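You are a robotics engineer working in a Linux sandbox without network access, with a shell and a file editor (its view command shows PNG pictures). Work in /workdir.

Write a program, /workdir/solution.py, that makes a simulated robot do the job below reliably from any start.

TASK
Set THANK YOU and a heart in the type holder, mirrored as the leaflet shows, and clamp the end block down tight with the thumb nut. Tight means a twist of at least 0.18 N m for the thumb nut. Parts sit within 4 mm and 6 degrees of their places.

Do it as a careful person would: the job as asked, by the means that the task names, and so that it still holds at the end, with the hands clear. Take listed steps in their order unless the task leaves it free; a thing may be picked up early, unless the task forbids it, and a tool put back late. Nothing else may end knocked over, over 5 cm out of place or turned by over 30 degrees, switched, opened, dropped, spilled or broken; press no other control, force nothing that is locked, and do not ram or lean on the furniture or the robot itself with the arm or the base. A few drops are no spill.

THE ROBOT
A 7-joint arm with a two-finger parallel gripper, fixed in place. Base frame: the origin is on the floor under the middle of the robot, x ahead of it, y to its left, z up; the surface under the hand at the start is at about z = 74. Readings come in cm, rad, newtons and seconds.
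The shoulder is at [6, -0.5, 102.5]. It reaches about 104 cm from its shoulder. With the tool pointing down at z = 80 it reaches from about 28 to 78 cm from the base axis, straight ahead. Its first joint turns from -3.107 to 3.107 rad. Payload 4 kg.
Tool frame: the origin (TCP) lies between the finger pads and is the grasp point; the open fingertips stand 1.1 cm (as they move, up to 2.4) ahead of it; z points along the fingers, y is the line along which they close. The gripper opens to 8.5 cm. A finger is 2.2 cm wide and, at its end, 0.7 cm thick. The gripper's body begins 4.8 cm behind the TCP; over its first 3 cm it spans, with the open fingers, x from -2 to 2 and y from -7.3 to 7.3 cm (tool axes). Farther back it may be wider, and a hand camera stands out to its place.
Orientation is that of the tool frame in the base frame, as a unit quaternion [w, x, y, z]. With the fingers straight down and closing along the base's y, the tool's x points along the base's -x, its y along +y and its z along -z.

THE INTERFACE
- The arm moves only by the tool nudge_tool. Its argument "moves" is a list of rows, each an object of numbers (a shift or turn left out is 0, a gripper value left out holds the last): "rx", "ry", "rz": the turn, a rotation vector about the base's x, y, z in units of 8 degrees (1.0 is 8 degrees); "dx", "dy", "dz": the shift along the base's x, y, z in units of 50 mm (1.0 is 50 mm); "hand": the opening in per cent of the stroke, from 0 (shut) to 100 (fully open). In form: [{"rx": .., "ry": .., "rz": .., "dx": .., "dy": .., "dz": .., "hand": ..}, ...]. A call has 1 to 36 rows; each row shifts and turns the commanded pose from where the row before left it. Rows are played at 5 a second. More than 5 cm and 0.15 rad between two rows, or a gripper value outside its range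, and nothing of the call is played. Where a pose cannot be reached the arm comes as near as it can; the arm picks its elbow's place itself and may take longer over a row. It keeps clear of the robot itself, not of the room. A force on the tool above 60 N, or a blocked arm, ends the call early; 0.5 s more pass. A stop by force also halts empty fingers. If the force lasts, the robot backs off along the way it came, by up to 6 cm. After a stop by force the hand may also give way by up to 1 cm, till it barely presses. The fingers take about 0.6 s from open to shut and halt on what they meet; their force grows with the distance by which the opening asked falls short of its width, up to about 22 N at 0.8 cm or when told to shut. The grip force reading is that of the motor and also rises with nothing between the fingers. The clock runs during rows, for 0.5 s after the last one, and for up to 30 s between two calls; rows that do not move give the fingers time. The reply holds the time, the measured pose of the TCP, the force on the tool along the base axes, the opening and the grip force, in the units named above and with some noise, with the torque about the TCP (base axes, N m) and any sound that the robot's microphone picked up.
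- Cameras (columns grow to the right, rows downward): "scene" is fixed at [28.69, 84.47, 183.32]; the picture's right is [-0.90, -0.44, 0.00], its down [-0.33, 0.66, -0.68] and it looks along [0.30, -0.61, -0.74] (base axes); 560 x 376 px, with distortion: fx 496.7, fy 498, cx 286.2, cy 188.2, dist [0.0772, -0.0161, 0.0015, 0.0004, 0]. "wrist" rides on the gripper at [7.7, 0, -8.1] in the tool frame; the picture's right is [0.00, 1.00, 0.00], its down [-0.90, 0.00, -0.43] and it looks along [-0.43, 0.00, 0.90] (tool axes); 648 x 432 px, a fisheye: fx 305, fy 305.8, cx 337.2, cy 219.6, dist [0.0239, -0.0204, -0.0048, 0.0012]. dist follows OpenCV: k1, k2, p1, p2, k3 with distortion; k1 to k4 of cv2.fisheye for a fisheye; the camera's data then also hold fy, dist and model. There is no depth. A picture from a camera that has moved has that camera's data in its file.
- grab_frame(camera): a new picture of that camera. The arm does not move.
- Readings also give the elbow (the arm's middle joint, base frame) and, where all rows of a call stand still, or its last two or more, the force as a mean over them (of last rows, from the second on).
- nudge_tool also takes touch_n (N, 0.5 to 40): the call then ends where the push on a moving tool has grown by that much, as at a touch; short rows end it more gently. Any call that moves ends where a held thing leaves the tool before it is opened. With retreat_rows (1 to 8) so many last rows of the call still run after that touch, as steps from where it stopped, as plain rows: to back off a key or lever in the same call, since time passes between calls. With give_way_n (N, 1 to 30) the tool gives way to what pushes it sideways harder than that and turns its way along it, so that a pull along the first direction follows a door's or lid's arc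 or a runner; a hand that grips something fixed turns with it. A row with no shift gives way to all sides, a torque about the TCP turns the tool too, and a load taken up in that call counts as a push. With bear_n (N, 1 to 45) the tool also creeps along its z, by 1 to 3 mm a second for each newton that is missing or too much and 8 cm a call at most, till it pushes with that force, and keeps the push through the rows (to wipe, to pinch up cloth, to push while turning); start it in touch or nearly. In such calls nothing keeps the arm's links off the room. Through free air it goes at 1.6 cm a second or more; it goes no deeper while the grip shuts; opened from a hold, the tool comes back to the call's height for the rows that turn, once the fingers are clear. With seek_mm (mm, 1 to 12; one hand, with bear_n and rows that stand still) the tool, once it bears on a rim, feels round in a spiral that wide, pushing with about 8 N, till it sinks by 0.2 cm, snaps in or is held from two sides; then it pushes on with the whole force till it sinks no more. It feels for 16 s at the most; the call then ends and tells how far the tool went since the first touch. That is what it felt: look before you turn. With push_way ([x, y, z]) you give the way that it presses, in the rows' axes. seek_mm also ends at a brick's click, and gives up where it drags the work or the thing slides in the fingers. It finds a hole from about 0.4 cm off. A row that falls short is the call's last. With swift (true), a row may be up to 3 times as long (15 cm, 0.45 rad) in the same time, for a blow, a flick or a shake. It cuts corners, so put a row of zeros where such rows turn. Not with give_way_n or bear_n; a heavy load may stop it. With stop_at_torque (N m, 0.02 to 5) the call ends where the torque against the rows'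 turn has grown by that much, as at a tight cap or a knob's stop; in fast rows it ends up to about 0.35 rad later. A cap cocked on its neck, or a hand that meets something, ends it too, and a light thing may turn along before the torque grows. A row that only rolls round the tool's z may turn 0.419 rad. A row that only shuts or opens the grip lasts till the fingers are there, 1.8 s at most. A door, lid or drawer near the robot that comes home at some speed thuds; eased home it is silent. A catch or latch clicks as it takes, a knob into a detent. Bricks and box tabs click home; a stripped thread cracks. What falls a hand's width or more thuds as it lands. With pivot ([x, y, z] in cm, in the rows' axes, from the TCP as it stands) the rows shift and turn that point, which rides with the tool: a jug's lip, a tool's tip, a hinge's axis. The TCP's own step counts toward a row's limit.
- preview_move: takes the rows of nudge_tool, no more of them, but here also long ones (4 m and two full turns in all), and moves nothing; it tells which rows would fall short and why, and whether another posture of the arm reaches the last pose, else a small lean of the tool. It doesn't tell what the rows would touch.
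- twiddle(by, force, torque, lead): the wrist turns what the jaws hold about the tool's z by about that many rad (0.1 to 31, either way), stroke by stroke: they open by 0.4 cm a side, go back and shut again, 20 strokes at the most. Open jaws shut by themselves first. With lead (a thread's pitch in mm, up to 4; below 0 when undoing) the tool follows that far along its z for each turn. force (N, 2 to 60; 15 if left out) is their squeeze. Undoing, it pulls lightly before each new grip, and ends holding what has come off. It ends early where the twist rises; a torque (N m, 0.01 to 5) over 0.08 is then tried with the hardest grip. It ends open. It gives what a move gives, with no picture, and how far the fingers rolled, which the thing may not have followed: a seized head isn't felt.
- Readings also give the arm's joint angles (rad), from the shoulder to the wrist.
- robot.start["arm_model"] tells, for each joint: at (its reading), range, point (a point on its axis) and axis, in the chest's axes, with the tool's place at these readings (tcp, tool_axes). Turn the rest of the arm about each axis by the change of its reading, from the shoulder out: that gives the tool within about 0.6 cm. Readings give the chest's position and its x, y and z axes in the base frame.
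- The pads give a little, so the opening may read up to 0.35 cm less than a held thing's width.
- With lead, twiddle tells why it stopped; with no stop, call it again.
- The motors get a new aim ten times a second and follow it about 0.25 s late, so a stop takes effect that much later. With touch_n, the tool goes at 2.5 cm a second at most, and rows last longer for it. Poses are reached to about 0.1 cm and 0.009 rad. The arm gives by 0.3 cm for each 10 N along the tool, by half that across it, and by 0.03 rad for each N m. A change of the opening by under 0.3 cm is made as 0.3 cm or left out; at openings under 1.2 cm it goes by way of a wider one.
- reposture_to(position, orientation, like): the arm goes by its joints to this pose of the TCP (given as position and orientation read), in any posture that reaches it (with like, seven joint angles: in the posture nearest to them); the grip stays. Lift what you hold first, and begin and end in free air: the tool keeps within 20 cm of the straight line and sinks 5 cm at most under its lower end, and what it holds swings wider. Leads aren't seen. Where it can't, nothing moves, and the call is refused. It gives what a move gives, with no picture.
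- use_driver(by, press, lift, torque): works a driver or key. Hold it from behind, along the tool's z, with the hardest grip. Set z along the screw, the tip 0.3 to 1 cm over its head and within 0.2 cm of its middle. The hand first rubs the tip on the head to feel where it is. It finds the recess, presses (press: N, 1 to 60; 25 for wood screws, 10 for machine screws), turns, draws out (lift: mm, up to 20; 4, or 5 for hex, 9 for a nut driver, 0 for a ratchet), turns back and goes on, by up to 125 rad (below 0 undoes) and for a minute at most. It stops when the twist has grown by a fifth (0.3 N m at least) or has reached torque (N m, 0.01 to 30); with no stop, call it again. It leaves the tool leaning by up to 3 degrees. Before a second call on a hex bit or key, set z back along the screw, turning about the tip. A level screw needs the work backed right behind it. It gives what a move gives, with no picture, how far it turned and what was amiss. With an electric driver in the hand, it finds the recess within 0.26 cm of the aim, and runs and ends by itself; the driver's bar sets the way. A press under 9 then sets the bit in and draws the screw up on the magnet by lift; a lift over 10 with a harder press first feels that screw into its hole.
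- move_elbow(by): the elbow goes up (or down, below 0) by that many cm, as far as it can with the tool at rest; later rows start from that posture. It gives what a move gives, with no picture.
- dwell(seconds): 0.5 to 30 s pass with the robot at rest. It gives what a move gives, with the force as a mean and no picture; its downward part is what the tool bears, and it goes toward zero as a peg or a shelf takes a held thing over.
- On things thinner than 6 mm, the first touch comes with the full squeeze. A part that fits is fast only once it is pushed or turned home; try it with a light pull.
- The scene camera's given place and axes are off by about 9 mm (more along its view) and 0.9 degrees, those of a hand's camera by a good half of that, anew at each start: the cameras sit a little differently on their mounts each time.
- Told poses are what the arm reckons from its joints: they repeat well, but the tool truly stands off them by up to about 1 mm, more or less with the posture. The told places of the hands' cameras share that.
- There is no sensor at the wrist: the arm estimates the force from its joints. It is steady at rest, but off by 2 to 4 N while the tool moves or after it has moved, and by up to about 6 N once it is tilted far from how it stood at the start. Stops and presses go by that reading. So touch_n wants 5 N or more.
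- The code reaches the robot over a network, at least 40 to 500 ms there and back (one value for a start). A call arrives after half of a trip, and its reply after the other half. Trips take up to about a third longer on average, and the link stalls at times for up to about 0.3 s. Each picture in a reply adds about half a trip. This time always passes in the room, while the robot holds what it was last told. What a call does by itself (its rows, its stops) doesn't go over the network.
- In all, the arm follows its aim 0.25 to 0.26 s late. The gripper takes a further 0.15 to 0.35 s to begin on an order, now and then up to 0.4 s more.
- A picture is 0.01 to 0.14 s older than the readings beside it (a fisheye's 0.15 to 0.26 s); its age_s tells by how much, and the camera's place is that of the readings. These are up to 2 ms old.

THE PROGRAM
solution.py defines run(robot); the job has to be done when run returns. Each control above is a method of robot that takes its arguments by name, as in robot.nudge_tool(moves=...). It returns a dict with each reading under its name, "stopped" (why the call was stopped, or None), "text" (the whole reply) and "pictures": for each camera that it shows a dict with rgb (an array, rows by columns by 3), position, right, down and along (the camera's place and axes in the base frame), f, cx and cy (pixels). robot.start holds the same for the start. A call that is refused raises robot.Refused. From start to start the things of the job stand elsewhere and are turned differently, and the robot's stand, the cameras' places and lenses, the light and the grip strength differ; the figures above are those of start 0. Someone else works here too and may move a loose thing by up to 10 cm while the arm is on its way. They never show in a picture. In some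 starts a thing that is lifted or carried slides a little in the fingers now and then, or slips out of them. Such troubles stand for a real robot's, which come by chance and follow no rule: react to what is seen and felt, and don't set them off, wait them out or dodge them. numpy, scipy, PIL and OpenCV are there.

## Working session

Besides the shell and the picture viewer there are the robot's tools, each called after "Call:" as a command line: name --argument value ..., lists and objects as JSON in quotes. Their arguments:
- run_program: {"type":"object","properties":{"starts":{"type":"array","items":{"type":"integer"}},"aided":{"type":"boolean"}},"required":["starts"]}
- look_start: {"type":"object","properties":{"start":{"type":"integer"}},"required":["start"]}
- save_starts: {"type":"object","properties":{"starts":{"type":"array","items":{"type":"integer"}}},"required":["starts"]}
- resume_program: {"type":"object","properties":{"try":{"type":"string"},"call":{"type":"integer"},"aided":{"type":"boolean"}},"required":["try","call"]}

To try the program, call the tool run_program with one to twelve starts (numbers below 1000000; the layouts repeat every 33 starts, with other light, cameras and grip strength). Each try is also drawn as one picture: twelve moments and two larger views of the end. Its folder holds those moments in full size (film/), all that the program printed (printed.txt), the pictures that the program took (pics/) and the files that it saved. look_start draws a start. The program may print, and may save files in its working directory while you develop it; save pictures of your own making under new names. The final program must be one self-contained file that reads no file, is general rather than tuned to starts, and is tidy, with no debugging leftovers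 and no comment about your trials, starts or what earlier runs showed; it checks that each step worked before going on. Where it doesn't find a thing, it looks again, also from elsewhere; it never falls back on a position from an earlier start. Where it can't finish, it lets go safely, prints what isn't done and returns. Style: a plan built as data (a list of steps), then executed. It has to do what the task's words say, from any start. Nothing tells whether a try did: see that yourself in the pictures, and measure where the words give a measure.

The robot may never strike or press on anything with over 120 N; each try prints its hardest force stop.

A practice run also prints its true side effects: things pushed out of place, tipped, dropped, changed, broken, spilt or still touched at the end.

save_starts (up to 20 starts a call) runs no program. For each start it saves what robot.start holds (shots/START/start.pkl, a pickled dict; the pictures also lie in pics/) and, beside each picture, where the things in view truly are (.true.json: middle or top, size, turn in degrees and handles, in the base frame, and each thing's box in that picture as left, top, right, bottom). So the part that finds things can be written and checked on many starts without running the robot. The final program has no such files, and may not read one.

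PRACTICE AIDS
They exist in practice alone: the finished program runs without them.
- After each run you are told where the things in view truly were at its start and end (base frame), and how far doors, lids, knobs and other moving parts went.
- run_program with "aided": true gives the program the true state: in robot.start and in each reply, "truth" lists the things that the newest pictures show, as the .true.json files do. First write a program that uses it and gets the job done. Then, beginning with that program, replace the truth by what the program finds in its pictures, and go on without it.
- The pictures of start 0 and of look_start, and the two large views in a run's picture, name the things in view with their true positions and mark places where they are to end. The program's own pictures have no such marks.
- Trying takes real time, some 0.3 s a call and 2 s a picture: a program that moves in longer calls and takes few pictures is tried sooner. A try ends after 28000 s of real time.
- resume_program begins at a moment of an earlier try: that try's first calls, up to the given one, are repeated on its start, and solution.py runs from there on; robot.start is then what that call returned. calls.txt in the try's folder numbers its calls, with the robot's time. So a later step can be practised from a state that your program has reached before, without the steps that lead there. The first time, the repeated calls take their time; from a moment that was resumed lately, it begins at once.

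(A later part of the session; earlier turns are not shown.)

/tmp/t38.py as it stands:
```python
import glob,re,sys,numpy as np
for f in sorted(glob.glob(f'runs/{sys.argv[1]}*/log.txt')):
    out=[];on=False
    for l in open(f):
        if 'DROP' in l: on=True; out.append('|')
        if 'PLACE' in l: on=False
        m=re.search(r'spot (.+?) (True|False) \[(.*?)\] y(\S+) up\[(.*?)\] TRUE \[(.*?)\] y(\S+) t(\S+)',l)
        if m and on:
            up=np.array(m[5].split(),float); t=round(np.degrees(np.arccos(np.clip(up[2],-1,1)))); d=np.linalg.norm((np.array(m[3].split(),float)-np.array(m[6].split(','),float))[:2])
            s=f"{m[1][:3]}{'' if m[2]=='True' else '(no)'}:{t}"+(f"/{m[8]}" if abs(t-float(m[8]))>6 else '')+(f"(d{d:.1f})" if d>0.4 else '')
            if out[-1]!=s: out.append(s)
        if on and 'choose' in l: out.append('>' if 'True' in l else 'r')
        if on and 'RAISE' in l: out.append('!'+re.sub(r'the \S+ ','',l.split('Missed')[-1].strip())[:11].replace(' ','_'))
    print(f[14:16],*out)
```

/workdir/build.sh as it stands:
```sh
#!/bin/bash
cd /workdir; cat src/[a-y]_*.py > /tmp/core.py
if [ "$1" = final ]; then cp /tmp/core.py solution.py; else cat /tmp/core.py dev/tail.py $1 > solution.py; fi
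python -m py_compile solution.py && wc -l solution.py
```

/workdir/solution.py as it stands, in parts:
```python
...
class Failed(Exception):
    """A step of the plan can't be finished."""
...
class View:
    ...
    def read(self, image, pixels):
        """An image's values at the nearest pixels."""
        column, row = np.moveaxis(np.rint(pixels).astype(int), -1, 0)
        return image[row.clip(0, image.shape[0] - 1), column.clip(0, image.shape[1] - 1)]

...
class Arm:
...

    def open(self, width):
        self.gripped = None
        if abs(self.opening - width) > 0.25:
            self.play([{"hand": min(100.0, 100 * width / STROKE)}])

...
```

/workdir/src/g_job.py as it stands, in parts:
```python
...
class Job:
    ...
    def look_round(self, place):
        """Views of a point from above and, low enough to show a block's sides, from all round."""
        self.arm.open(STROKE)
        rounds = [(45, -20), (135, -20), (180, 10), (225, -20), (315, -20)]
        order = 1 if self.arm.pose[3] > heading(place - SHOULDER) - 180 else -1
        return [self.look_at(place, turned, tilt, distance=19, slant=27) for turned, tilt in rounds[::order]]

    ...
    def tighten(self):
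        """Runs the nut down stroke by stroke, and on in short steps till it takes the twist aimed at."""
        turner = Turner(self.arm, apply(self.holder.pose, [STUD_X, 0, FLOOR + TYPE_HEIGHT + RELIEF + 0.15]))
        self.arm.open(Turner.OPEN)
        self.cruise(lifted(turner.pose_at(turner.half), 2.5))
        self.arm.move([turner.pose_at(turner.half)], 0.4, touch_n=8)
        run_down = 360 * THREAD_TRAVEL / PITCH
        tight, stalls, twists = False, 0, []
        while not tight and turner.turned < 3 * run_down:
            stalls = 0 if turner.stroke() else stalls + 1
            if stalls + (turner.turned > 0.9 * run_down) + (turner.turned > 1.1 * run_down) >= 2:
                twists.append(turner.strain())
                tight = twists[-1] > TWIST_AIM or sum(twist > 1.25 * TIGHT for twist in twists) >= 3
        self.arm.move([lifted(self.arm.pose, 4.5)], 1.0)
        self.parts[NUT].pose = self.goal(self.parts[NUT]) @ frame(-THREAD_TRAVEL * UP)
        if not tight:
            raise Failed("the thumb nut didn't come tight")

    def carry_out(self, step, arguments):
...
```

Call:
run_program --starts '[71,72,81,83,75,77,79,90]' --aided true

```text
start 71: the program ran to its end; ended at 1192 s after 588 calls; force stops 0; side effects: none; picture: runs/019_start71/film.png
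truly, at the start (base frame, cm): letter t block middle [56.1, -16.8, 75.7], turned -102.0 degrees; letter h block middle [48.2, -10.5, 75.7], turned -102.0 degrees; letter a block middle [54.5, -2.4, 75.7], turned -102.0 degrees; letter n block middle [50.1, -1.5, 75.7], turned -102.0 degrees; letter k block middle [58.0, -7.8, 75.7], turned -102.0 degrees; blank space block middle [51.7, -15.9, 75.4], turned -102.0 degrees; letter y block middle [49.2, -6.0, 75.7], turned -102.0 degrees; letter o block middle [58.9, -3.3, 75.7], turned -102.0 degrees; letter u block middle [52.6, -11.4, 75.7], turned -102.0 degrees; heart type block middle [55.2, -21.3, 75.7], turned -102.0 degrees; end block middle [50.6, 17.0, 74.8], turned -62.0 degrees; thumb nut middle [51.0, 32.9, 74.8], turned 96.0 degrees; type holder middle [63.0, 17.2, 76.0], turned -90.0 degrees
truly, at the end (base frame, cm): letter t block middle [63.1, 7.8, 76.4], turned -90.0 degrees; letter h block middle [63.0, 9.4, 76.4], turned -90.0 degrees; letter a block middle [63.0, 11.3, 76.4], turned -90.0 degrees; letter n block middle [50.1, -1.5, 75.7], turned -102.0 degrees; letter k block middle [58.0, -7.8, 75.7], turned -102.0 degrees; blank space block middle [51.7, -15.9, 75.4], turned -102.0 degrees; letter y block middle [48.5, -6.5, 75.7], turned -103.0 degrees; letter o block middle [63.0, 19.5, 76.4], turned 90.0 degrees; letter u block middle [52.6, -11.4, 75.7], turned -102.0 degrees; heart type block middle [63.0, 23.4, 76.4], turned -89.0 degrees; end block middle [63.0, 26.4, 76.0], turned 90.0 degrees; thumb nut middle [63.0, 26.4, 78.2], turned -25.0 degrees; type holder middle [63.0, 17.2, 76.0], turned -90.0 degrees; leaflet middle [90.7, 28.3, 87.3], turned -99.0 degrees; letter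 v block middle [53.7, -6.9, 75.7], turned -102.0 degrees; letter e block middle [57.0, -12.3, 75.7], turned -102.0 degrees
The line is set and the thumb nut is tight.

start 72: the program ran to its end; ended at 900 s after 472 calls; force stops 0; side effects: none; picture: runs/019_start72/film.png
truly, at the start (base frame, cm): letter t block middle [60.1, -15.5, 75.7], turned -115.0 degrees; letter h block middle [54.0, -7.5, 75.7], turned -115.0 degrees; letter a block middle [62.0, -1.2, 75.7], turned -115.0 degrees; letter n block middle [57.9, 0.8, 75.7], turned -115.0 degrees; letter k block middle [64.1, -7.2, 75.7], turned -115.0 degrees; blank space block middle [56.0, -13.6, 75.4], turned -115.0 degrees; letter y block middle [55.9, -3.4, 75.7], turned -115.0 degrees; letter o block middle [66.0, -3.1, 75.7], turned -115.0 degrees; letter u block middle [58.0, -9.5, 75.7], turned -115.0 degrees; heart type block middle [58.1, -19.7, 75.7], turned -115.0 degrees; end block middle [51.6, 23.4, 74.8], turned -40.0 degrees; thumb nut middle [71.6, 39.2, 74.8], turned -57.0 degrees; letter v block middle [60.0, -5.3, 75.7], turned -115.0 degrees; letter e block middle [62.1, -11.4, 75.7], turned -115.0 degrees; letter l block middle [54.1, -17.8, 75.7], turned -115.0 degrees; type case middle [58.0, -9.5, 74.4], turned -115.0 degrees
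truly, at the end (base frame, cm): letter t block middle [63.0, 12.7, 76.4], turned -90.0 degrees; letter h block middle [63.0, 14.4, 76.4], turned -90.0 degrees; letter a block middle [63.0, 16.2, 76.4], turned -90.0 degrees; letter n block middle [57.9, 0.8, 75.7], turned -115.0 degrees; letter k block middle [64.2, -7.3, 75.7], turned -115.0 degrees; blank space block middle [56.0, -13.6, 75.4], turned -115.0 degrees; letter y block middle [56.2, -3.4, 75.7], turned -116.0 degrees; letter o block middle [63.0, 24.7, 76.4], turned -90.0 degrees; letter u block middle [57.9, -9.6, 75.7], turned -117.0 degrees; heart type block middle [63.0, 28.5, 76.4], turned -90.0 degrees; end block middle [63.0, 31.4, 76.0], turned -90.0 degrees; thumb nut middle [63.0, 31.4, 78.2], turned -150.0 degrees; type holder middle [63.0, 22.2, 76.0], turned -90.0 degrees; leaflet middle [88.0, 13.7, 87.3], turned -86.0 degrees; letter v block middle [60.0, -5.3, 75.7], turned -115.0 degrees; type case middle [58.0, -9.5, 74.4], turned -115.0 degrees
The line is set and the thumb nut is tight.

start 81: the program ran to its end; ended at 1237 s after 535 calls; force stops 0; side effects: none; picture: runs/019_start81/film.png
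truly, at the start (base frame, cm): letter t block middle [64.0, -19.5, 75.7], turned -102.0 degrees; letter h block middle [56.2, -13.0, 75.7], turned -102.0 degrees; letter a block middle [62.6, -5.0, 75.7], turned -102.0 degrees; letter n block middle [58.2, -4.0, 75.7], turned -102.0 degrees; letter k block middle [66.0, -10.5, 75.7], turned -102.0 degrees; blank space block middle [59.6, -18.5, 75.4], turned -102.0 degrees; letter y block middle [57.2, -8.5, 75.7], turned -102.0 degrees; letter o block middle [67.0, -6.0, 75.7], turned -102.0 degrees; letter u block middle [60.6, -14.0, 75.7], turned -102.0 degrees; heart type block middle [63.0, -23.9, 75.7], turned -102.0 degrees; end block middle [52.6, 22.4, 74.8], turned 24.0 degrees; thumb nut middle [69.5, 31.1, 74.8], turned -73.0 degrees; type holder middle [63.0, 17.2, 76.0], turned -90.0 degrees
truly, at the end (base frame, cm): letter t block middle [63.0, 7.8, 76.4], turned -90.0 degrees; letter h block middle [63.0, 9.4, 76.4], turned -90.0 degrees; letter a block middle [63.0, 11.3, 76.4], turned -90.0 degrees; letter n block middle [58.2, -4.0, 75.7], turned -102.0 degrees; letter k block middle [66.0, -10.5, 75.7], turned -102.0 degrees; blank space block middle [59.6, -18.5, 75.4], turned -102.0 degrees; letter y block middle [57.2, -8.3, 75.7], turned -102.0 degrees; letter o block middle [63.0, 19.5, 76.4], turned -90.0 degrees; letter u block middle [60.7, -13.6, 75.7], turned -110.0 degrees; heart type block middle [63.0, 23.4, 76.4], turned -90.0 degrees; end block middle [63.0, 26.4, 76.0], turned -90.0 degrees; thumb nut middle [63.0, 26.4, 78.2], turned 87.0 degrees; type holder middle [63.0, 17.2, 76.0], turned -90.0 degrees; leaflet middle [90.4, 10.4, 87.3], turned -91.0 degrees; letter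 v block middle [61.6, -9.5, 75.7], turned -102.0 degrees; type case middle [60.6, -14.0, 74.4], turned -102.0 degrees
The line is set and the thumb nut is tight.

start 83: the program ran to its end; ended at 1096 s after 582 calls; force stops 0; side effects: none; picture: runs/019_start83/film.png
truly, at the start (base frame, cm): letter t block middle [75.3, -19.6, 75.7], turned -112.0 degrees; letter h block middle [68.6, -12.0, 75.7], turned -112.0 degrees; letter a block middle [76.2, -5.1, 75.7], turned -112.0 degrees; letter n block middle [72.0, -3.5, 75.7], turned -112.0 degrees; letter k block middle [78.7, -11.1, 75.7], turned -112.0 degrees; blank space block middle [71.1, -17.9, 75.4], turned -112.0 degrees; letter y block middle [70.3, -7.7, 75.7], turned -112.0 degrees; letter o block middle [80.4, -6.8, 75.7], turned -112.0 degrees; letter u block middle [72.8, -13.7, 75.7], turned -112.0 degrees; heart type block middle [73.5, -23.9, 75.7], turned -112.0 degrees; end block middle [79.4, 37.3, 74.8], turned -54.0 degrees; thumb nut middle [84.2, 43.2, 74.8], turned 134.0 degrees
truly, at the end (base frame, cm): letter t block middle [72.8, 7.7, 76.4], turned -91.0 degrees; letter h block middle [72.8, 9.3, 76.4], turned 89.0 degrees; letter a block middle [72.8, 11.3, 76.4], turned -91.0 degrees; letter n block middle [72.1, -3.1, 75.7], turned -116.0 degrees; letter k block middle [78.7, -11.1, 75.7], turned -112.0 degrees; blank space block middle [71.1, -17.9, 75.4], turned -112.0 degrees; letter y block middle [70.3, -7.8, 75.7], turned -112.0 degrees; letter o block middle [72.9, 19.5, 76.4], turned -90.0 degrees; letter u block middle [72.5, -14.4, 75.7], turned -120.0 degrees; heart type block middle [72.9, 23.4, 76.4], turned -90.0 degrees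; end block middle [73.0, 26.4, 76.0], turned 90.0 degrees; thumb nut middle [73.0, 26.4, 78.2], turned -173.0 degrees; type holder middle [72.8, 17.2, 76.0], turned -91.0 degrees; leaflet middle [100.8, 11.9, 87.3], turned -81.0 degrees; letter v block middle [74.6, -9.2, 75.7], turned -111.0 degrees; type case middle [72.8, -13.7, 74.4], turned -112.0 degrees
The line is set and the thumb nut is tight.

start 75: the program ran to its end; ended at 993 s after 482 calls; force stops 0; side effects: none; picture: runs/019_start75/film.png
truly, at the start (base frame, cm): letter t block middle [71.4, -17.2, 75.7], turned -87.0 degrees; letter h block middle [62.2, -13.0, 75.7], turned -87.0 degrees; letter a block middle [66.3, -3.6, 75.7], turned -87.0 degrees; letter n block middle [61.8, -3.8, 75.7], turned -87.0 degrees; letter k block middle [71.0, -8.0, 75.7], turned -87.0 degrees; blank space block middle [66.9, -17.4, 75.4], turned -87.0 degrees; letter y block middle [62.0, -8.4, 75.7], turned -87.0 degrees; letter o block middle [70.8, -3.4, 75.7], turned -87.0 degrees; letter u block middle [66.7, -12.8, 75.7], turned -87.0 degrees; heart type block middle [71.7, -21.8, 75.7], turned -87.0 degrees; end block middle [83.0, 37.5, 74.8], turned 21.0 degrees; thumb nut middle [78.5, -1.3, 74.8], turned -70.0 degrees
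truly, at the end (base frame, cm): letter t block middle [73.0, 7.7, 76.4], turned -90.0 degrees; letter h block middle [73.0, 9.4, 76.4], turned 90.0 degrees; letter a block middle [73.0, 11.3, 76.4], turned -90.0 degrees; letter n block middle [61.8, -3.8, 75.7], turned -87.0 degrees; letter k block middle [71.0, -8.0, 75.7], turned -87.0 degrees; blank space block middle [66.9, -17.4, 75.4], turned -87.0 degrees; letter y block middle [62.0, -8.4, 75.7], turned -87.0 degrees; letter o block middle [73.0, 19.5, 76.4], turned -90.0 degrees; letter u block middle [66.7, -12.8, 75.7], turned -87.0 degrees; heart type block middle [73.0, 23.6, 76.4], turned -89.0 degrees; end block middle [73.0, 26.4, 76.0], turned -91.0 degrees; thumb nut middle [73.0, 26.4, 78.2], turned -142.0 degrees; type holder middle [73.0, 17.2, 76.0], turned -90.0 degrees; leaflet middle [95.5, 10.1, 87.3], turned -89.0 degrees; letter v block middle [66.5, -8.4, 75.7], turned -80.0 degrees; letter e block middle [71.3, -13.0, 75.7], turned -85.0 degrees
The line is set and the thumb nut is tight.

start 77: the program ran to its end; ended at 1233 s after 596 calls; force stops 0; side effects: none; picture: runs/019_start77/film.png
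truly, at the start (base frame, cm): letter t block middle [71.2, -15.9, 75.7], turned -122.0 degrees; letter h block middle [66.0, -7.2, 75.7], turned -122.0 degrees; letter a block middle [74.8, -1.9, 75.7], turned -122.0 degrees; letter n block middle [71.0, 0.5, 75.7], turned -122.0 degrees; letter k block middle [76.1, -8.2, 75.7], turned -122.0 degrees; blank space block middle [67.4, -13.5, 75.4], turned -122.0 degrees; letter y block middle [68.5, -3.3, 75.7], turned -122.0 degrees; letter o block middle [78.6, -4.3, 75.7], turned -122.0 degrees; letter u block middle [69.8, -9.6, 75.7], turned -122.0 degrees; heart type block middle [68.7, -19.8, 75.7], turned -122.0 degrees; end block middle [76.6, 44.1, 74.8], turned -158.0 degrees; thumb nut middle [80.8, 36.0, 74.8], turned -17.0 degrees; type holder middle [68.0, 22.2, 76.0], turned -90.0 degrees; letter v block middle [72.3, -5.7, 75.7], turned -122.0 degrees
truly, at the end (base frame, cm): letter t block middle [68.0, 12.7, 76.4], turned -90.0 degrees; letter h block middle [68.0, 14.4, 76.4], turned 90.0 degrees; letter a block middle [68.0, 16.3, 76.4], turned -90.0 degrees; letter n block middle [71.0, 0.5, 75.7], turned -122.0 degrees; letter k block middle [76.1, -8.2, 75.7], turned -122.0 degrees; blank space block middle [67.4, -13.5, 75.4], turned -122.0 degrees; letter y block middle [68.5, -3.3, 75.7], turned -122.0 degrees; letter o block middle [68.0, 24.5, 76.4], turned -90.0 degrees; letter u block middle [69.7, -9.6, 75.7], turned -122.0 degrees; heart type block middle [68.0, 28.5, 76.4], turned -90.0 degrees; end block middle [68.0, 31.4, 76.0], turned -90.0 degrees; thumb nut middle [68.0, 31.4, 78.2], turned -34.0 degrees; type holder middle [68.0, 22.2, 76.0], turned -90.0 degrees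; leaflet middle [97.5, 19.0, 87.3], turned -93.0 degrees; letter v block middle [72.3, -5.7, 75.7], turned -122.0 degrees; type case middle [69.8, -9.6, 74.4], turned -122.0 degrees
The line is set and the thumb nut is tight.

start 79: the program ran to its end; ended at 912 s after 454 calls; force stops 0; side effects: none; picture: runs/019_start79/film.png
truly, at the start (base frame, cm): letter t block middle [71.5, -16.9, 75.7], turned -111.0 degrees; letter h block middle [64.8, -9.3, 75.7], turned -111.0 degrees; letter a block middle [72.4, -2.4, 75.7], turned -111.0 degrees; letter n block middle [68.2, -0.7, 75.7], turned -111.0 degrees; letter k block middle [74.9, -8.3, 75.7], turned -111.0 degrees; blank space block middle [67.3, -15.2, 75.4], turned -111.0 degrees; letter y block middle [66.5, -5.0, 75.7], turned -111.0 degrees; letter o block middle [76.6, -4.0, 75.7], turned -111.0 degrees; letter u block middle [69.0, -10.9, 75.7], turned -111.0 degrees; heart type block middle [69.8, -21.1, 75.7], turned -111.0 degrees; end block middle [61.2, 42.8, 74.8], turned 11.0 degrees; thumb nut middle [71.6, 42.1, 74.8], turned -155.0 degrees; letter v block middle [70.7, -6.7, 75.7], turned -111.0 degrees; type case middle [69.0, -10.9, 74.4], turned -111.0 degrees; letter l block middle [65.6, -19.5, 75.7], turned -111.0 degrees; letter e block middle [73.2, -12.6, 75.7], turned -111.0 degrees
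truly, at the end (base frame, cm): letter t block middle [73.0, 12.7, 76.4], turned -90.0 degrees; letter h block middle [73.0, 14.4, 76.4], turned -90.0 degrees; letter a block middle [73.0, 16.3, 76.4], turned -90.0 degrees; letter n block middle [68.4, 0.0, 75.7], turned -133.0 degrees; letter k block middle [74.9, -8.3, 75.7], turned -111.0 degrees; blank space block middle [67.3, -15.2, 75.4], turned -111.0 degrees; letter y block middle [67.0, -5.3, 75.7], turned -118.0 degrees; letter o block middle [73.0, 24.6, 76.4], turned 90.0 degrees; letter u block middle [69.0, -10.9, 75.7], turned -111.0 degrees; heart type block middle [73.0, 28.4, 76.4], turned -89.0 degrees; end block middle [73.0, 31.4, 76.0], turned 90.0 degrees; thumb nut middle [72.9, 31.4, 78.2], turned 155.0 degrees; type holder middle [73.0, 22.2, 76.0], turned -90.0 degrees; leaflet middle [101.5, 14.9, 87.3], turned -90.0 degrees; letter v block middle [70.7, -6.7, 75.7], turned -111.0 degrees; type case middle [69.0, -10.9, 74.4], turned -111.0 degrees
The line is set and the thumb nut is tight.

start 90: the program ran to its end; ended at 906 s after 466 calls; force stops 0; side effects: none; picture: runs/019_start90/film.png
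truly, at the start (base frame, cm): letter t block middle [69.5, -14.7, 75.7], turned -90.0 degrees; letter h block middle [60.4, -10.1, 75.7], turned -90.0 degrees; letter a block middle [64.9, -0.9, 75.7], turned -90.0 degrees; letter n block middle [60.4, -0.9, 75.7], turned -90.0 degrees; letter k block middle [69.4, -5.5, 75.7], turned -90.0 degrees; blank space block middle [65.0, -14.7, 75.4], turned -90.0 degrees; letter y block middle [60.4, -5.5, 75.7], turned -90.0 degrees; letter o block middle [69.4, -0.9, 75.7], turned -90.0 degrees; letter u block middle [64.9, -10.1, 75.7], turned -90.0 degrees; heart type block middle [69.5, -19.3, 75.7], turned -90.0 degrees; end block middle [47.2, 35.9, 74.8], turned 6.0 degrees; thumb nut middle [75.9, 25.1, 74.8], turned 115.0 degrees; letter l block middle [65.0, -19.3, 75.7], turned -90.0 degrees
truly, at the end (base frame, cm): letter t block middle [68.0, 12.7, 76.4], turned -90.0 degrees; letter h block middle [68.0, 14.4, 76.4], turned 90.0 degrees; letter a block middle [68.0, 16.3, 76.4], turned -91.0 degrees; letter n block middle [60.4, -0.6, 75.7], turned -79.0 degrees; letter k block middle [69.4, -5.2, 75.7], turned -93.0 degrees; letter y block middle [60.4, -5.6, 75.7], turned -91.0 degrees; letter o block middle [68.0, 24.4, 76.4], turned 90.0 degrees; letter u block middle [64.9, -10.1, 75.7], turned -90.0 degrees; heart type block middle [68.0, 28.2, 76.4], turned -90.0 degrees; end block middle [68.0, 31.4, 76.0], turned 90.0 degrees; thumb nut middle [68.0, 31.4, 78.2], turned 179.0 degrees; type holder middle [68.0, 22.2, 76.0], turned -90.0 degrees; leaflet middle [95.2, 27.5, 87.3], turned -91.0 degrees; letter v block middle [64.9, -5.6, 75.7], turned -89.0 degrees; letter e block middle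 [69.6, -10.5, 75.7], turned -90.0 degrees; type case middle [64.9, -10.1, 74.4], turned -90.0 degrees
The line is set and the thumb nut is tight.
```

```bash
cd /workdir && python /tmp/t38.py 019 && grep -n "fit_holder\|holder isn\|STOP" runs/019_start83/log.txt | cut -c1-170 | awk '{print}' | head -70
```

```text
71 | T:90 r r > | H:90 r r !stopped_in_ H:90 r > | A:90 r r > | A:90 r > | O:90 r > !a_part_left O:0 > | hea:90 r > | end:0 > | thu(no):32/90(d21.5) thu:91 r >
72 | T:0 > !stopped_in_ T:0 > | H:180/12(d5.5) H:180/12(d5.6) r > | A:90 r > | A:31 > | O:0 > | hea:90 r > | end:0 > | thu:180 r >
75 | T:0 > | H:0 > | A:90 r > A:90 r > | O:0 > | hea:66 r r > | end:0 > !block_isn't end:180/0 > | thu:90 r > !a_part_left thu:91 >
77 | T:48 r > | H:90 > | A:95 A:98 r !a_part_left A:90 r r > | A:90 r r > | O:28 > | hea:90 r r > !a_part_left hea:160 r !stopped_in_ hea:160 r !stopped_in_ hea:160 r r r > | end:0 > | thu:0 >
79 | T:0 > | H:90 r r > | A:90 r r > | A:90 r > | O:90/180 O:180 r r > | hea:32 > | end:0 > | thu:0 >
81 | T:0 > | H:90 r > !a_part_left H:90 r > | A:90 r > | A:0 > | O:90 r r O:0 > | hea:0 > | end:180/28(d5.8) > | thu:91 thu:90 r >
83 | T:90 r r > | H:16 > | A:0 > | A:90 r r > | O:90 r r > !isn't_where O:90 r > | hea:90 r > !a_part_left hea:0 > | end:0 > | thu:180 r r >
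90 | T:0 > | H:0 > | A:90 r > | A:90 r > | O:180 r > | hea:90 r > | end:90 r > | thu:90 thu:89 r r >
5:[64]  fit_holder True [72.93 17.23 73.89] -89.97 0.82 TRUE [73.0, 17.2, 76.0] y-90.0 t0
43:[163]   call 70 STOP row 29: the force on the tool changed by as muc [56.97, 9.6, 76.6] [0.5, 1.0, 1.0] []
150:[529]   call 272 STOP row 34: the force on the tool changed by as muc [56.8, 10.66, 77.17] [0.9, -0.6, -0.3] []
198:[705]   call 371 STOP row 33: the force on the tool changed by as muc [57.52, 7.22, 76.59] [0.4, -1.4, 0.6] []
204:[722]   call 381 STOP row 7: the held thing left the tool; the comman [58.99, 11.58, 81.47] [1.7, -1.6, -1.4] []
217:[785]  fit_holder True [72.78 17.27 73.89] -90.76 0.79 TRUE [72.9, 17.2, 76.0] y-91.0 t0
247:[878]   call 466 STOP row 9: the force on the tool changed by as much [72.94, 26.14, 81.4] [0.3, 0.0, 0.5] []
286:[1053]   call 549 STOP row 14: the force on the tool changed by as muc [72.11, 27.32, 80.21] [0.9, -1.0, -0.6] []
289:[1060]   call 554 STOP row 10: the force on the tool changed by as muc [72.08, 27.34, 80.24] [-1.0, 0.0, -1.0] []
292:[1065]   call 558 STOP row 10: the force on the tool changed by as muc [72.2, 27.44, 80.33] [-1.3, 0.6, 0.3] []
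295:[1071]   call 563 STOP row 10: the force on the tool changed by as muc [72.03, 27.48, 80.33] [-0.3, 0.5, -0.9] []
298:[1077]   call 568 STOP row 10: the force on the tool changed by as muc [72.07, 27.54, 80.34] [-1.2, -0.4, -0.7] []
301:[1083]   call 573 STOP row 10: the force on the tool changed by as muc [71.99, 27.48, 80.32] [0.2, 0.2, -1.2] []
```

```bash
cd /workdir && grep -n "holder" runs/019_start83/log.txt | cut -c1-130 | head -24; sed -n 270,310p runs/019_start83/log.txt | cut -c1-210; echo; grep -n "spot H\|choose H\|track H\|RAISE" runs/019_start72/log.txt | cut -c1-200 | head -20;  grep -n "spot end\|choose end\|track end\|cand end" runs/019_start81/log.txt | cut -c1-200 | head
```

```text
5:[64]  fit_holder True [72.93 17.23 73.89] -89.97 0.82 TRUE [73.0, 17.2, 76.0] y-90.0 t0
16:[64] holder [72.93 17.23 73.89] -89.97 TRUE [73.0, 17.2, 76.0] y-90.0 t0
56:[203]   holder [72.94 17.23 73.89] 0.80
80:[270]   holder [72.97 17.23 73.89] 0.78
127:[428]   holder [72.95 17.21 73.89] 0.83
177:[630]   holder [72.95 17.24 73.89] 0.80
214:[765]   holder [72.89 17.26 73.89] 0.51
217:[785]  fit_holder True [72.78 17.27 73.89] -90.76 0.79 TRUE [72.9, 17.2, 76.0] y-91.0 t0
246:[876]   holder [72.76 17.3  73.89] 0.78
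249:[882]   holder [72.79 17.3  73.89] 0.73
285:[1051]   holder [72.88 17.3  73.89] 0.79
288:[1058]   holder [72.84 17.32 73.89] 0.81
291:[1064]   holder [72.83 17.32 73.89] 0.82
294:[1069]   holder [72.79 17.34 73.89] 0.81
297:[1075]   holder [72.86 17.32 73.89] 0.83
300:[1081]   holder [72.82 17.33 73.89] 0.84
303:[1087]   holder [72.85 17.33 73.89] 0.81
306:[1096] END cpu 156 {'T': ([72.8, 7.7, 76.4], -91.0, 0), 'H': ([72.8, 9.3, 76.4], 89.0, 0), 'A': ([72.8, 11.3, 76.4], -91.0, 0)
[976]   track thumb nut True sup 1.00 lk 0.71 [86.34 40.38 74.69] y29.8 up[-0. -0. -1.] TRUE [86.4, 40.3, 74.8] y55.0 t180
[980]   hold [-0.79  0.02 -0.28] d [-0.01  0.02 -0.02] ang 0.0 est [86.35 40.32 74.7 ] TRUE [86.4, 40.3, 74.8] y56.0 t180
[994]   hold [-0.81  0.01 -0.28] d [-0.02 -0.01 -0.01] ang 0.6 est [56.74 10.17 79.69] TRUE [56.7, 10.1, 79.7] y68.0 t180
[1006]   release err [0.07 0.03 0.1 ] goal [56.69 10.21 74.69] [0.0, -0.3, 4.2] TRUE [56.7, 10.2, 74.8] y68.0 t180
[1008]   track thumb nut True sup 1.00 lk 0.64 [56.78 10.24 74.69] y42.1 up[-0. -0. -1.] TRUE [56.7, 10.2, 74.8] y68.0 t180
[1008]   choose thumb nut [  57.08    9.92   75.25 -227.93   -0.     60.  ] -> [  56.81    9.67   74.77 -258.07    0.    -30.  ] False w 2.62  hold [-0.7 -0.  -0.1]
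[1016]   track thumb nut True sup 0.87 lk 0.90 [56.74 10.13 74.69] y42.4 up[-0. -0. -1.] TRUE [56.7, 10.2, 74.8] y68.0 t180
[1020]   hold [-0.67  0.01 -0.08] d [-0.02  0.01  0.03] ang 0.0 est [56.76 10.13 74.66] TRUE [56.8, 10.2, 74.8] y68.0 t180
[1025]   hold [-0.62  0.01  0.06] d [ 0.05 -0.    0.14] ang 0.3 est [56.65 10.24 76.55] TRUE [56.7, 10.1, 76.7] y12.0 t90
[1030]   release err [ 0.06 -0.05  0.  ] goal [56.69 10.21 75.2 ] [1.8, 0.1, 1.4] TRUE [56.8, 10.1, 75.4] y12.0 t90
[1033]   track thumb nut True sup 0.83 lk 0.48 [56.46 10.   75.2 ] y11.1 up[-0. -1. -0.] TRUE [56.5, 10.0, 75.3] y11.0 t90
[1033]   choose thumb nut [  56.52    9.64   75.23 -258.86    0.     60.  ] -> [ 72.89  26.46  77.73 -45.76   0.   -30.  ] True w 2.62  hold [-0.2  0.  -0.3]
[1037]   track thumb nut True sup 0.85 lk 0.85 [56.44  9.9  75.2 ] y11.8 up[-0. -1. -0.] TRUE [56.5, 10.0, 75.3] y11.0 t90
[1041]   hold [-0.23  0.03 -0.31] d [-0.01  0.03 -0.03] ang 0.0 est [56.42  9.92 75.21] TRUE [56.5, 10.0, 75.3] y11.0 t90
[1051]   hold [-0.23 -0.04 -0.3 ] d [ 0.   -0.06  0.01] ang 1.1 est [72.98 26.5  79.91] TRUE [73.0, 26.5, 80.1] y-172.0 t1
[1051]   holder [72.88 17.3  73.89] 0.79
[1053]   call 549 STOP row 14: the force on the tool changed by as muc [72.11, 27.32, 80.21] [0.9, -1.0, -0.6] []
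[1058]   hold [-0.21 -0.05 -0.28] d [ 0.02 -0.02  0.02] ang 0.1 est [72.96 26.36 79.47] TRUE [73.0, 26.4, 79.6] y-171.0 t1
[1058]   holder [72.84 17.32 73.89] 0.81
[1060]   call 554 STOP row 10: the force on the tool changed by as muc [72.08, 27.34, 80.24] [-1.0, 0.0, -1.0] []
[1064]   hold [-0.22 -0.06 -0.3 ] d [-0.01 -0.01 -0.02] ang 0.1 est [73.1  26.4  79.47] TRUE [73.2, 26.4, 79.6] y-171.0 t1
[1064]   holder [72.83 17.32 73.89] 0.82
[1065]   call 558 STOP row 10: the force on the tool changed by as muc [72.2, 27.44, 80.33] [-1.3, 0.6, 0.3] []
[1069]   hold [-0.23 -0.03 -0.32] d [-0.01  0.03 -0.02] ang 0.0 est [72.99 26.46 79.45] TRUE [73.0, 26.5, 79.6] y-171.0 t1
[1069]   holder [72.79 17.34 73.89] 0.81
[1071]   call 563 STOP row 10: the force on the tool changed by as muc [72.03, 27.48, 80.33] [-0.3, 0.5, -0.9] []
[1075]   hold [-0.21 -0.06 -0.3 ] d [ 0.01 -0.03  0.02] ang 0.1 est [72.93 26.61 79.49] TRUE [73.0, 26.6, 79.6] y-171.0 t1
[1075]   holder [72.86 17.32 73.89] 0.83
[1077]   call 568 STOP row 10: the force on the tool changed by as muc [72.07, 27.54, 80.34] [-1.2, -0.4, -0.7] []
[1081]   hold [-0.2  -0.05 -0.28] d [0.01 0.01 0.02] ang 0.1 est [72.94 26.59 79.46] TRUE [73.0, 26.6, 79.6] y-171.0 t1
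[1081]   holder [72.82 17.33 73.89] 0.84
[1083]   call 573 STOP row 10: the force on the tool changed by as muc [71.99, 27.48, 80.32] [0.2, 0.2, -1.2] []
[1087]   hold [-0.23 -0.06 -0.31] d [-0.02 -0.01 -0.04] ang 0.1 est [72.81 26.46 79.5 ] TRUE [72.9, 26.5, 79.6] y-171.0 t1
[1087]   holder [72.85 17.33 73.89] 0.81
[1092]   release err [-0.09 -0.12 -0.04] goal [72.98 26.48 78.09] [-0.3, 0.4, 0.6] TRUE [73.0, 26.4, 78.2] y-173.0 t0
[1094]   track thumb nut True sup 0.72 lk 0.99 [72.79 26.46 78.09] y-135.3 up[0. 0. 1.] TRUE [73.0, 26.4, 78.2] y-173.0 t0
[1096] END cpu 156 {'T': ([72.8, 7.7, 76.4], -91.0, 0), 'H': ([72.8, 9.3, 76.4], 89.0, 0), 'A': ([72.8, 11.3, 76.4], -91.0, 0), 'N': ([72.1, -3.1, 75.7], -116.0, 0), 'K': ([78.7, -11.1, 75.7], -112.0, 0), 'spac

25:[135]   track H True sup 0.67 lk 0.61 [53.87 -7.51 75.44] y-116.0 up[0. 0. 1.] TRUE [54.0, -7.5, 75.7] y-115.0 t0
40:[153] RAISE Missed stopped in row 10: the force on the tool changed by as much as was asked; the commanded pose now lies on the row's line, as far along as the tool got in pick
43:[174]   track H True sup 0.66 lk 0.64 [53.87 -7.49 75.44] y-115.1 up[0. 0. 1.] TRUE [54.0, -7.5, 75.7] y-115.0 t0
64:[209]   choose H [  54.08   -7.04   75.39 -115.05    0.      0.  ] -> [ 62.89  14.84  76.09 -90.05   0.     0.  ] True w 2.4  hold [-0.5  -0.   -0.05]
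65:[212]   track H True sup 0.80 lk 0.85 [53.88 -7.44 75.44] y-115.7 up[0. 0. 1.] TRUE [54.0, -7.5, 75.7] y-115.0 t0
80:[240]   spot H True [50.13 -5.3  75.24] y116.4 up[ 0. -0. -1.] TRUE [55.5, -4.1, 79.9] y-111.0 t12
87:[260]   spot H True [50.08 -5.31 75.24] y116.5 up[ 0. -0. -1.] TRUE [55.5, -4.1, 79.9] y-111.0 t12
88:[260]   choose H [  50.02   -5.2    75.28 -243.55    0.     60.  ] -> [  43.93   35.91   74.96 -226.13    0.    -30.  ] False w 2.4  hold [0.03 0.   0.12]
89:[276]   track H True sup 0.79 lk 0.66 [50.09 -5.36 75.24] y116.1 up[ 0. -0. -1.] TRUE [55.5, -4.1, 79.9] y-111.0 t12
93:[295]   track H True sup 0.58 lk 0.98 [44.   35.8  74.84] y-157.6 up[ 1. -0. -0.] TRUE [43.9, 36.0, 74.9] y-46.0 t90
94:[295]   choose H [  43.67   36.15   75.26 -226.49    0.     60.  ] -> [ 62.89  14.76  76.62 -90.05   0.   -30.  ] True w 2.4  hold [-0.13 -0.    0.63]
95:[299]   track H True sup 0.83 lk 0.72 [43.96 35.88 74.84] y-156.3 up[ 1. -0. -0.] TRUE [43.9, 36.0, 74.9] y-46.0 t90
100:[324]   track H True sup 0.86 lk 0.77 [62.93 14.34 76.14] y90.4 up[0. 0. 1.] TRUE [63.0, 14.4, 76.4] y-89.0 t0
109:[358]   track H True sup 0.63 lk 0.46 [62.87 14.34 76.14] y89.7 up[0. 0. 1.] TRUE [63.0, 14.4, 76.4] y-89.0 t0
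130:[450]   track H True sup 0.71 lk 0.50 [62.89 14.37 76.14] y90.4 up[0. 0. 1.] TRUE [63.0, 14.4, 76.4] y-89.0 t0
149:[520]   track H True sup 0.69 lk 0.44 [62.87 14.4  76.14] y89.9 up[0. 0. 1.] TRUE [63.0, 14.4, 76.4] y-90.0 t0
193:[670]   track H True sup 0.69 lk 0.38 [62.95 14.41 76.14] y87.9 up[0. 0. 1.] TRUE [63.0, 14.4, 76.4] y-90.0 t0
6:[77]     cand end block [69.4 31.1 74.8] 0.75 [69.41 31.04 74.81] y-94.7 up[0. 0. 1.]
7:[77]     cand end block [52.3 22.1 74.8] 1.65 [52.57 22.32 74.81] y-156.0 up[0. 0. 1.]
8:[77]     cand end block [88.3 -6.1 74.8] 0.76 [89.39 -6.03 74.81] y-89.9 up[-0. -0. -1.]
9:[77]     cand end block [87.1 -3.4 77.3] 0.76 [89.02 -5.   75.21] y-88.4 up[-0. -1. -0.]
10:[77]   spot end block True [52.57 22.32 74.81] y-156.0 up[0. 0. 1.] TRUE [52.6, 22.4, 74.8] y24.0 t0
83:[335]   track end block True sup 0.86 lk 0.86 [52.54 22.37 74.81] y-155.9 up[0. 0. 1.] TRUE [52.6, 22.4, 74.8] y24.0 t0
134:[568]   track end block False sup 0.35 lk 0.43 [52.54 22.37 74.81] y-155.9 up[0. 0. 1.] TRUE [52.2, 22.9, 74.8] y17.0 t0
216:[924]   choose end block [  52.54   22.37   75.01 -155.89    0.      0.  ] -> [ 62.96  26.36  76.21 -90.02   0.     0.  ] True w 2.4  hold [-0.   0.   0.2]
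217:[932]   track end block False sup 0.26 lk -0.50 [52.54 22.37 74.81] y-155.9 up[0. 0. 1.] TRUE [52.2, 22.9, 74.8] y17.0 t0
221:[959]     cand end block [52.  22.9 75. ] 1.65 [52.16 22.87 74.81] y16.5 up[ 0. -0. -1.]
```

```bash
cd /workdir && ./build.sh final && cp -r src /tmp/src_019 && ls runs/019_start83 runs/019_start83/pics | head -20; tail -5 runs/016_start100/calls.txt | cut -c1-400; python -m pyflakes solution.py 2>&1 | head; grep -n "#" solution.py | cut -c1-150; du -sh runs; df -h /workdir | tail -1
```

```text
1496 solution.py
runs/019_start83:
calls.txt
film
film.png
log.txt
pics
printed.txt
shots.pkl
solution.py

runs/019_start83/pics:
000_scene.json
000_scene.png
000_wrist.json
000_wrist.png
002_wrist.json
002_wrist.png
005_wrist.json
005_wrist.png
007_wrist.json
499 956.3 s nudge_tool
500 956.6 s grab_frame
501 958.4 s nudge_tool
502 958.7 s grab_frame
503 961.2 s nudge_tool
python3.13: No module named pyflakes
16:LINE = ["T", "H", "A", "N", "K", "space", "Y", "O", "U", "heart"]      # from the red stop on
30:# The robot.
33:REACH, FULL_REACH = (33.0, 72.3), 73.0  # from shoulder to wrist: for work, and in passing
35:CAMERA = np.array([7.7, 0.0, -10.5])    # from the fingertips, in the tool's axes
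38:# The holder's frame lies on the table under the red stop's inner face; the stud is toward -x.
44:GLYPH_RISE = TYPE_HEIGHT / 2 + RELIEF   # over the middle of a block's body
46:BOSS_RADIUS, BOSS_HEIGHT = 0.73, 0.6    # the bright collar under the nut's black knob
48:PITCH, THREAD_TRAVEL = 0.1, 0.6         # the travel is from where the nut meets the thread to its seat
49:TIGHT, TWIST_AIM = 0.18, 0.34           # N m
60:# ------------------------------------------------------------------------------------ geometry
223:# -------------------------------------------------------------------------------------- shapes
225:BRASS, GOLD, DARK, BLACK, PALE, RED, WOOD = range(7)    # colour classes
226:CREASE, CONTOUR, GLYPH = range(3)                       # kinds of edge
238:# The type faces as seen from above, in 0.1 mm, with the gold on the left of each outline.
380:# -------------------------------------------------------------------------------------- vision
708:# ----------------------------------------------------------------------------------------- arm
716:        self.gripped = None     # the width of what it holds
717:        self.astray = False     # whether it has fallen short of a pose since it last took its home posture
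891:# -------------------------------------------------------------------------------- grasp planning
895:FINGER_PLAY = 1.2       # how much wider than a part the fingers open
905:    cramped: bool = False   # whether the fingers would touch other things
993:# ----------------------------------------------------------------------------------------- job
1004:        self.carried = None     # the part in the hand and how it sits there
1007:    # What stands where.
1051:    # Getting about and looking.
1107:    # Finding things.
1282:    # Moving parts.
6.1G	runs
/dev/vda        252G  7.7G   74G  10% /
```

```bash
cd /workdir && python - <<'EOF'
p='src/g_job.py'; s=open(p).read()
a='''            raise Failed("the thumb nut didn't come tight")
'''
assert s.count(a)==1
s=s.replace(a,a+'''        print(f"The thumb nut took a twist of {max(twists):.2f} N m.")
''')
open(p,'w').write(s)
EOF
./build.sh final && python - <<'EOF'
import ast,re,collections
src=open('/workdir/solution.py').read(); t=ast.parse(src)
words=collections.Counter(re.findall(r'[A-Za-z_]\w*',src))
defs=[n.name for n in ast.walk(t) if isinstance(n,(ast.FunctionDef,ast.ClassDef))]+[n.id for s in t.body if isinstance(s,ast.Assign) for n in ast.walk(s.targets[0]) if isinstance(n,ast.Name)]
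print('used once:',[d for d in defs if words[d]<2])
for f in ast.walk(t):
    if isinstance(f,ast.FunctionDef):
        st={n.id for n in ast.walk(f) if isinstance(n,ast.Name) and isinstance(n.ctx,ast.Store)}|{a.arg for a in f.args.args}
        ld={n.id for n in ast.walk(f) if isinstance(n,ast.Name) and isinstance(n.ctx,ast.Load)}
        u=st-ld-{'_','self','cls'}
        if u: print(f.name,u)
print('long',[i for i,l in enumerate(src.split('\n')) if len(l)>120], 'open(' in src.replace('arm.open(','').replace('def open(',''), 'truth' in src)
print(re.findall(r'\n\n\n\n+',src), repr(src[-90:]))
EOF
cat runs/016_start100/pics/$(ls runs/016_start100/pics | tail -2 | head -1) | head -c 700
```

```text
1497 solution.py
used once: ['run']
long [] False False
[] '([lifted(job.arm.pose, 4)], 2.0)\n    print("The line is set and the thumb nut is tight.")\n'
{"position": [72.22, 37.32, 93.74], "right": [0.9993, -0.0376, 0.0031], "down": [-0.0371, -0.9638, 0.264], "along": [-0.007, -0.2639, -0.9646], "f": 305.0, "cx": 337.2, "cy": 219.6, "fy": 305.8, "dist": [0.0239, -0.0204, -0.0048, 0.0012], "model": "fisheye", "age_s": 0.235}
```

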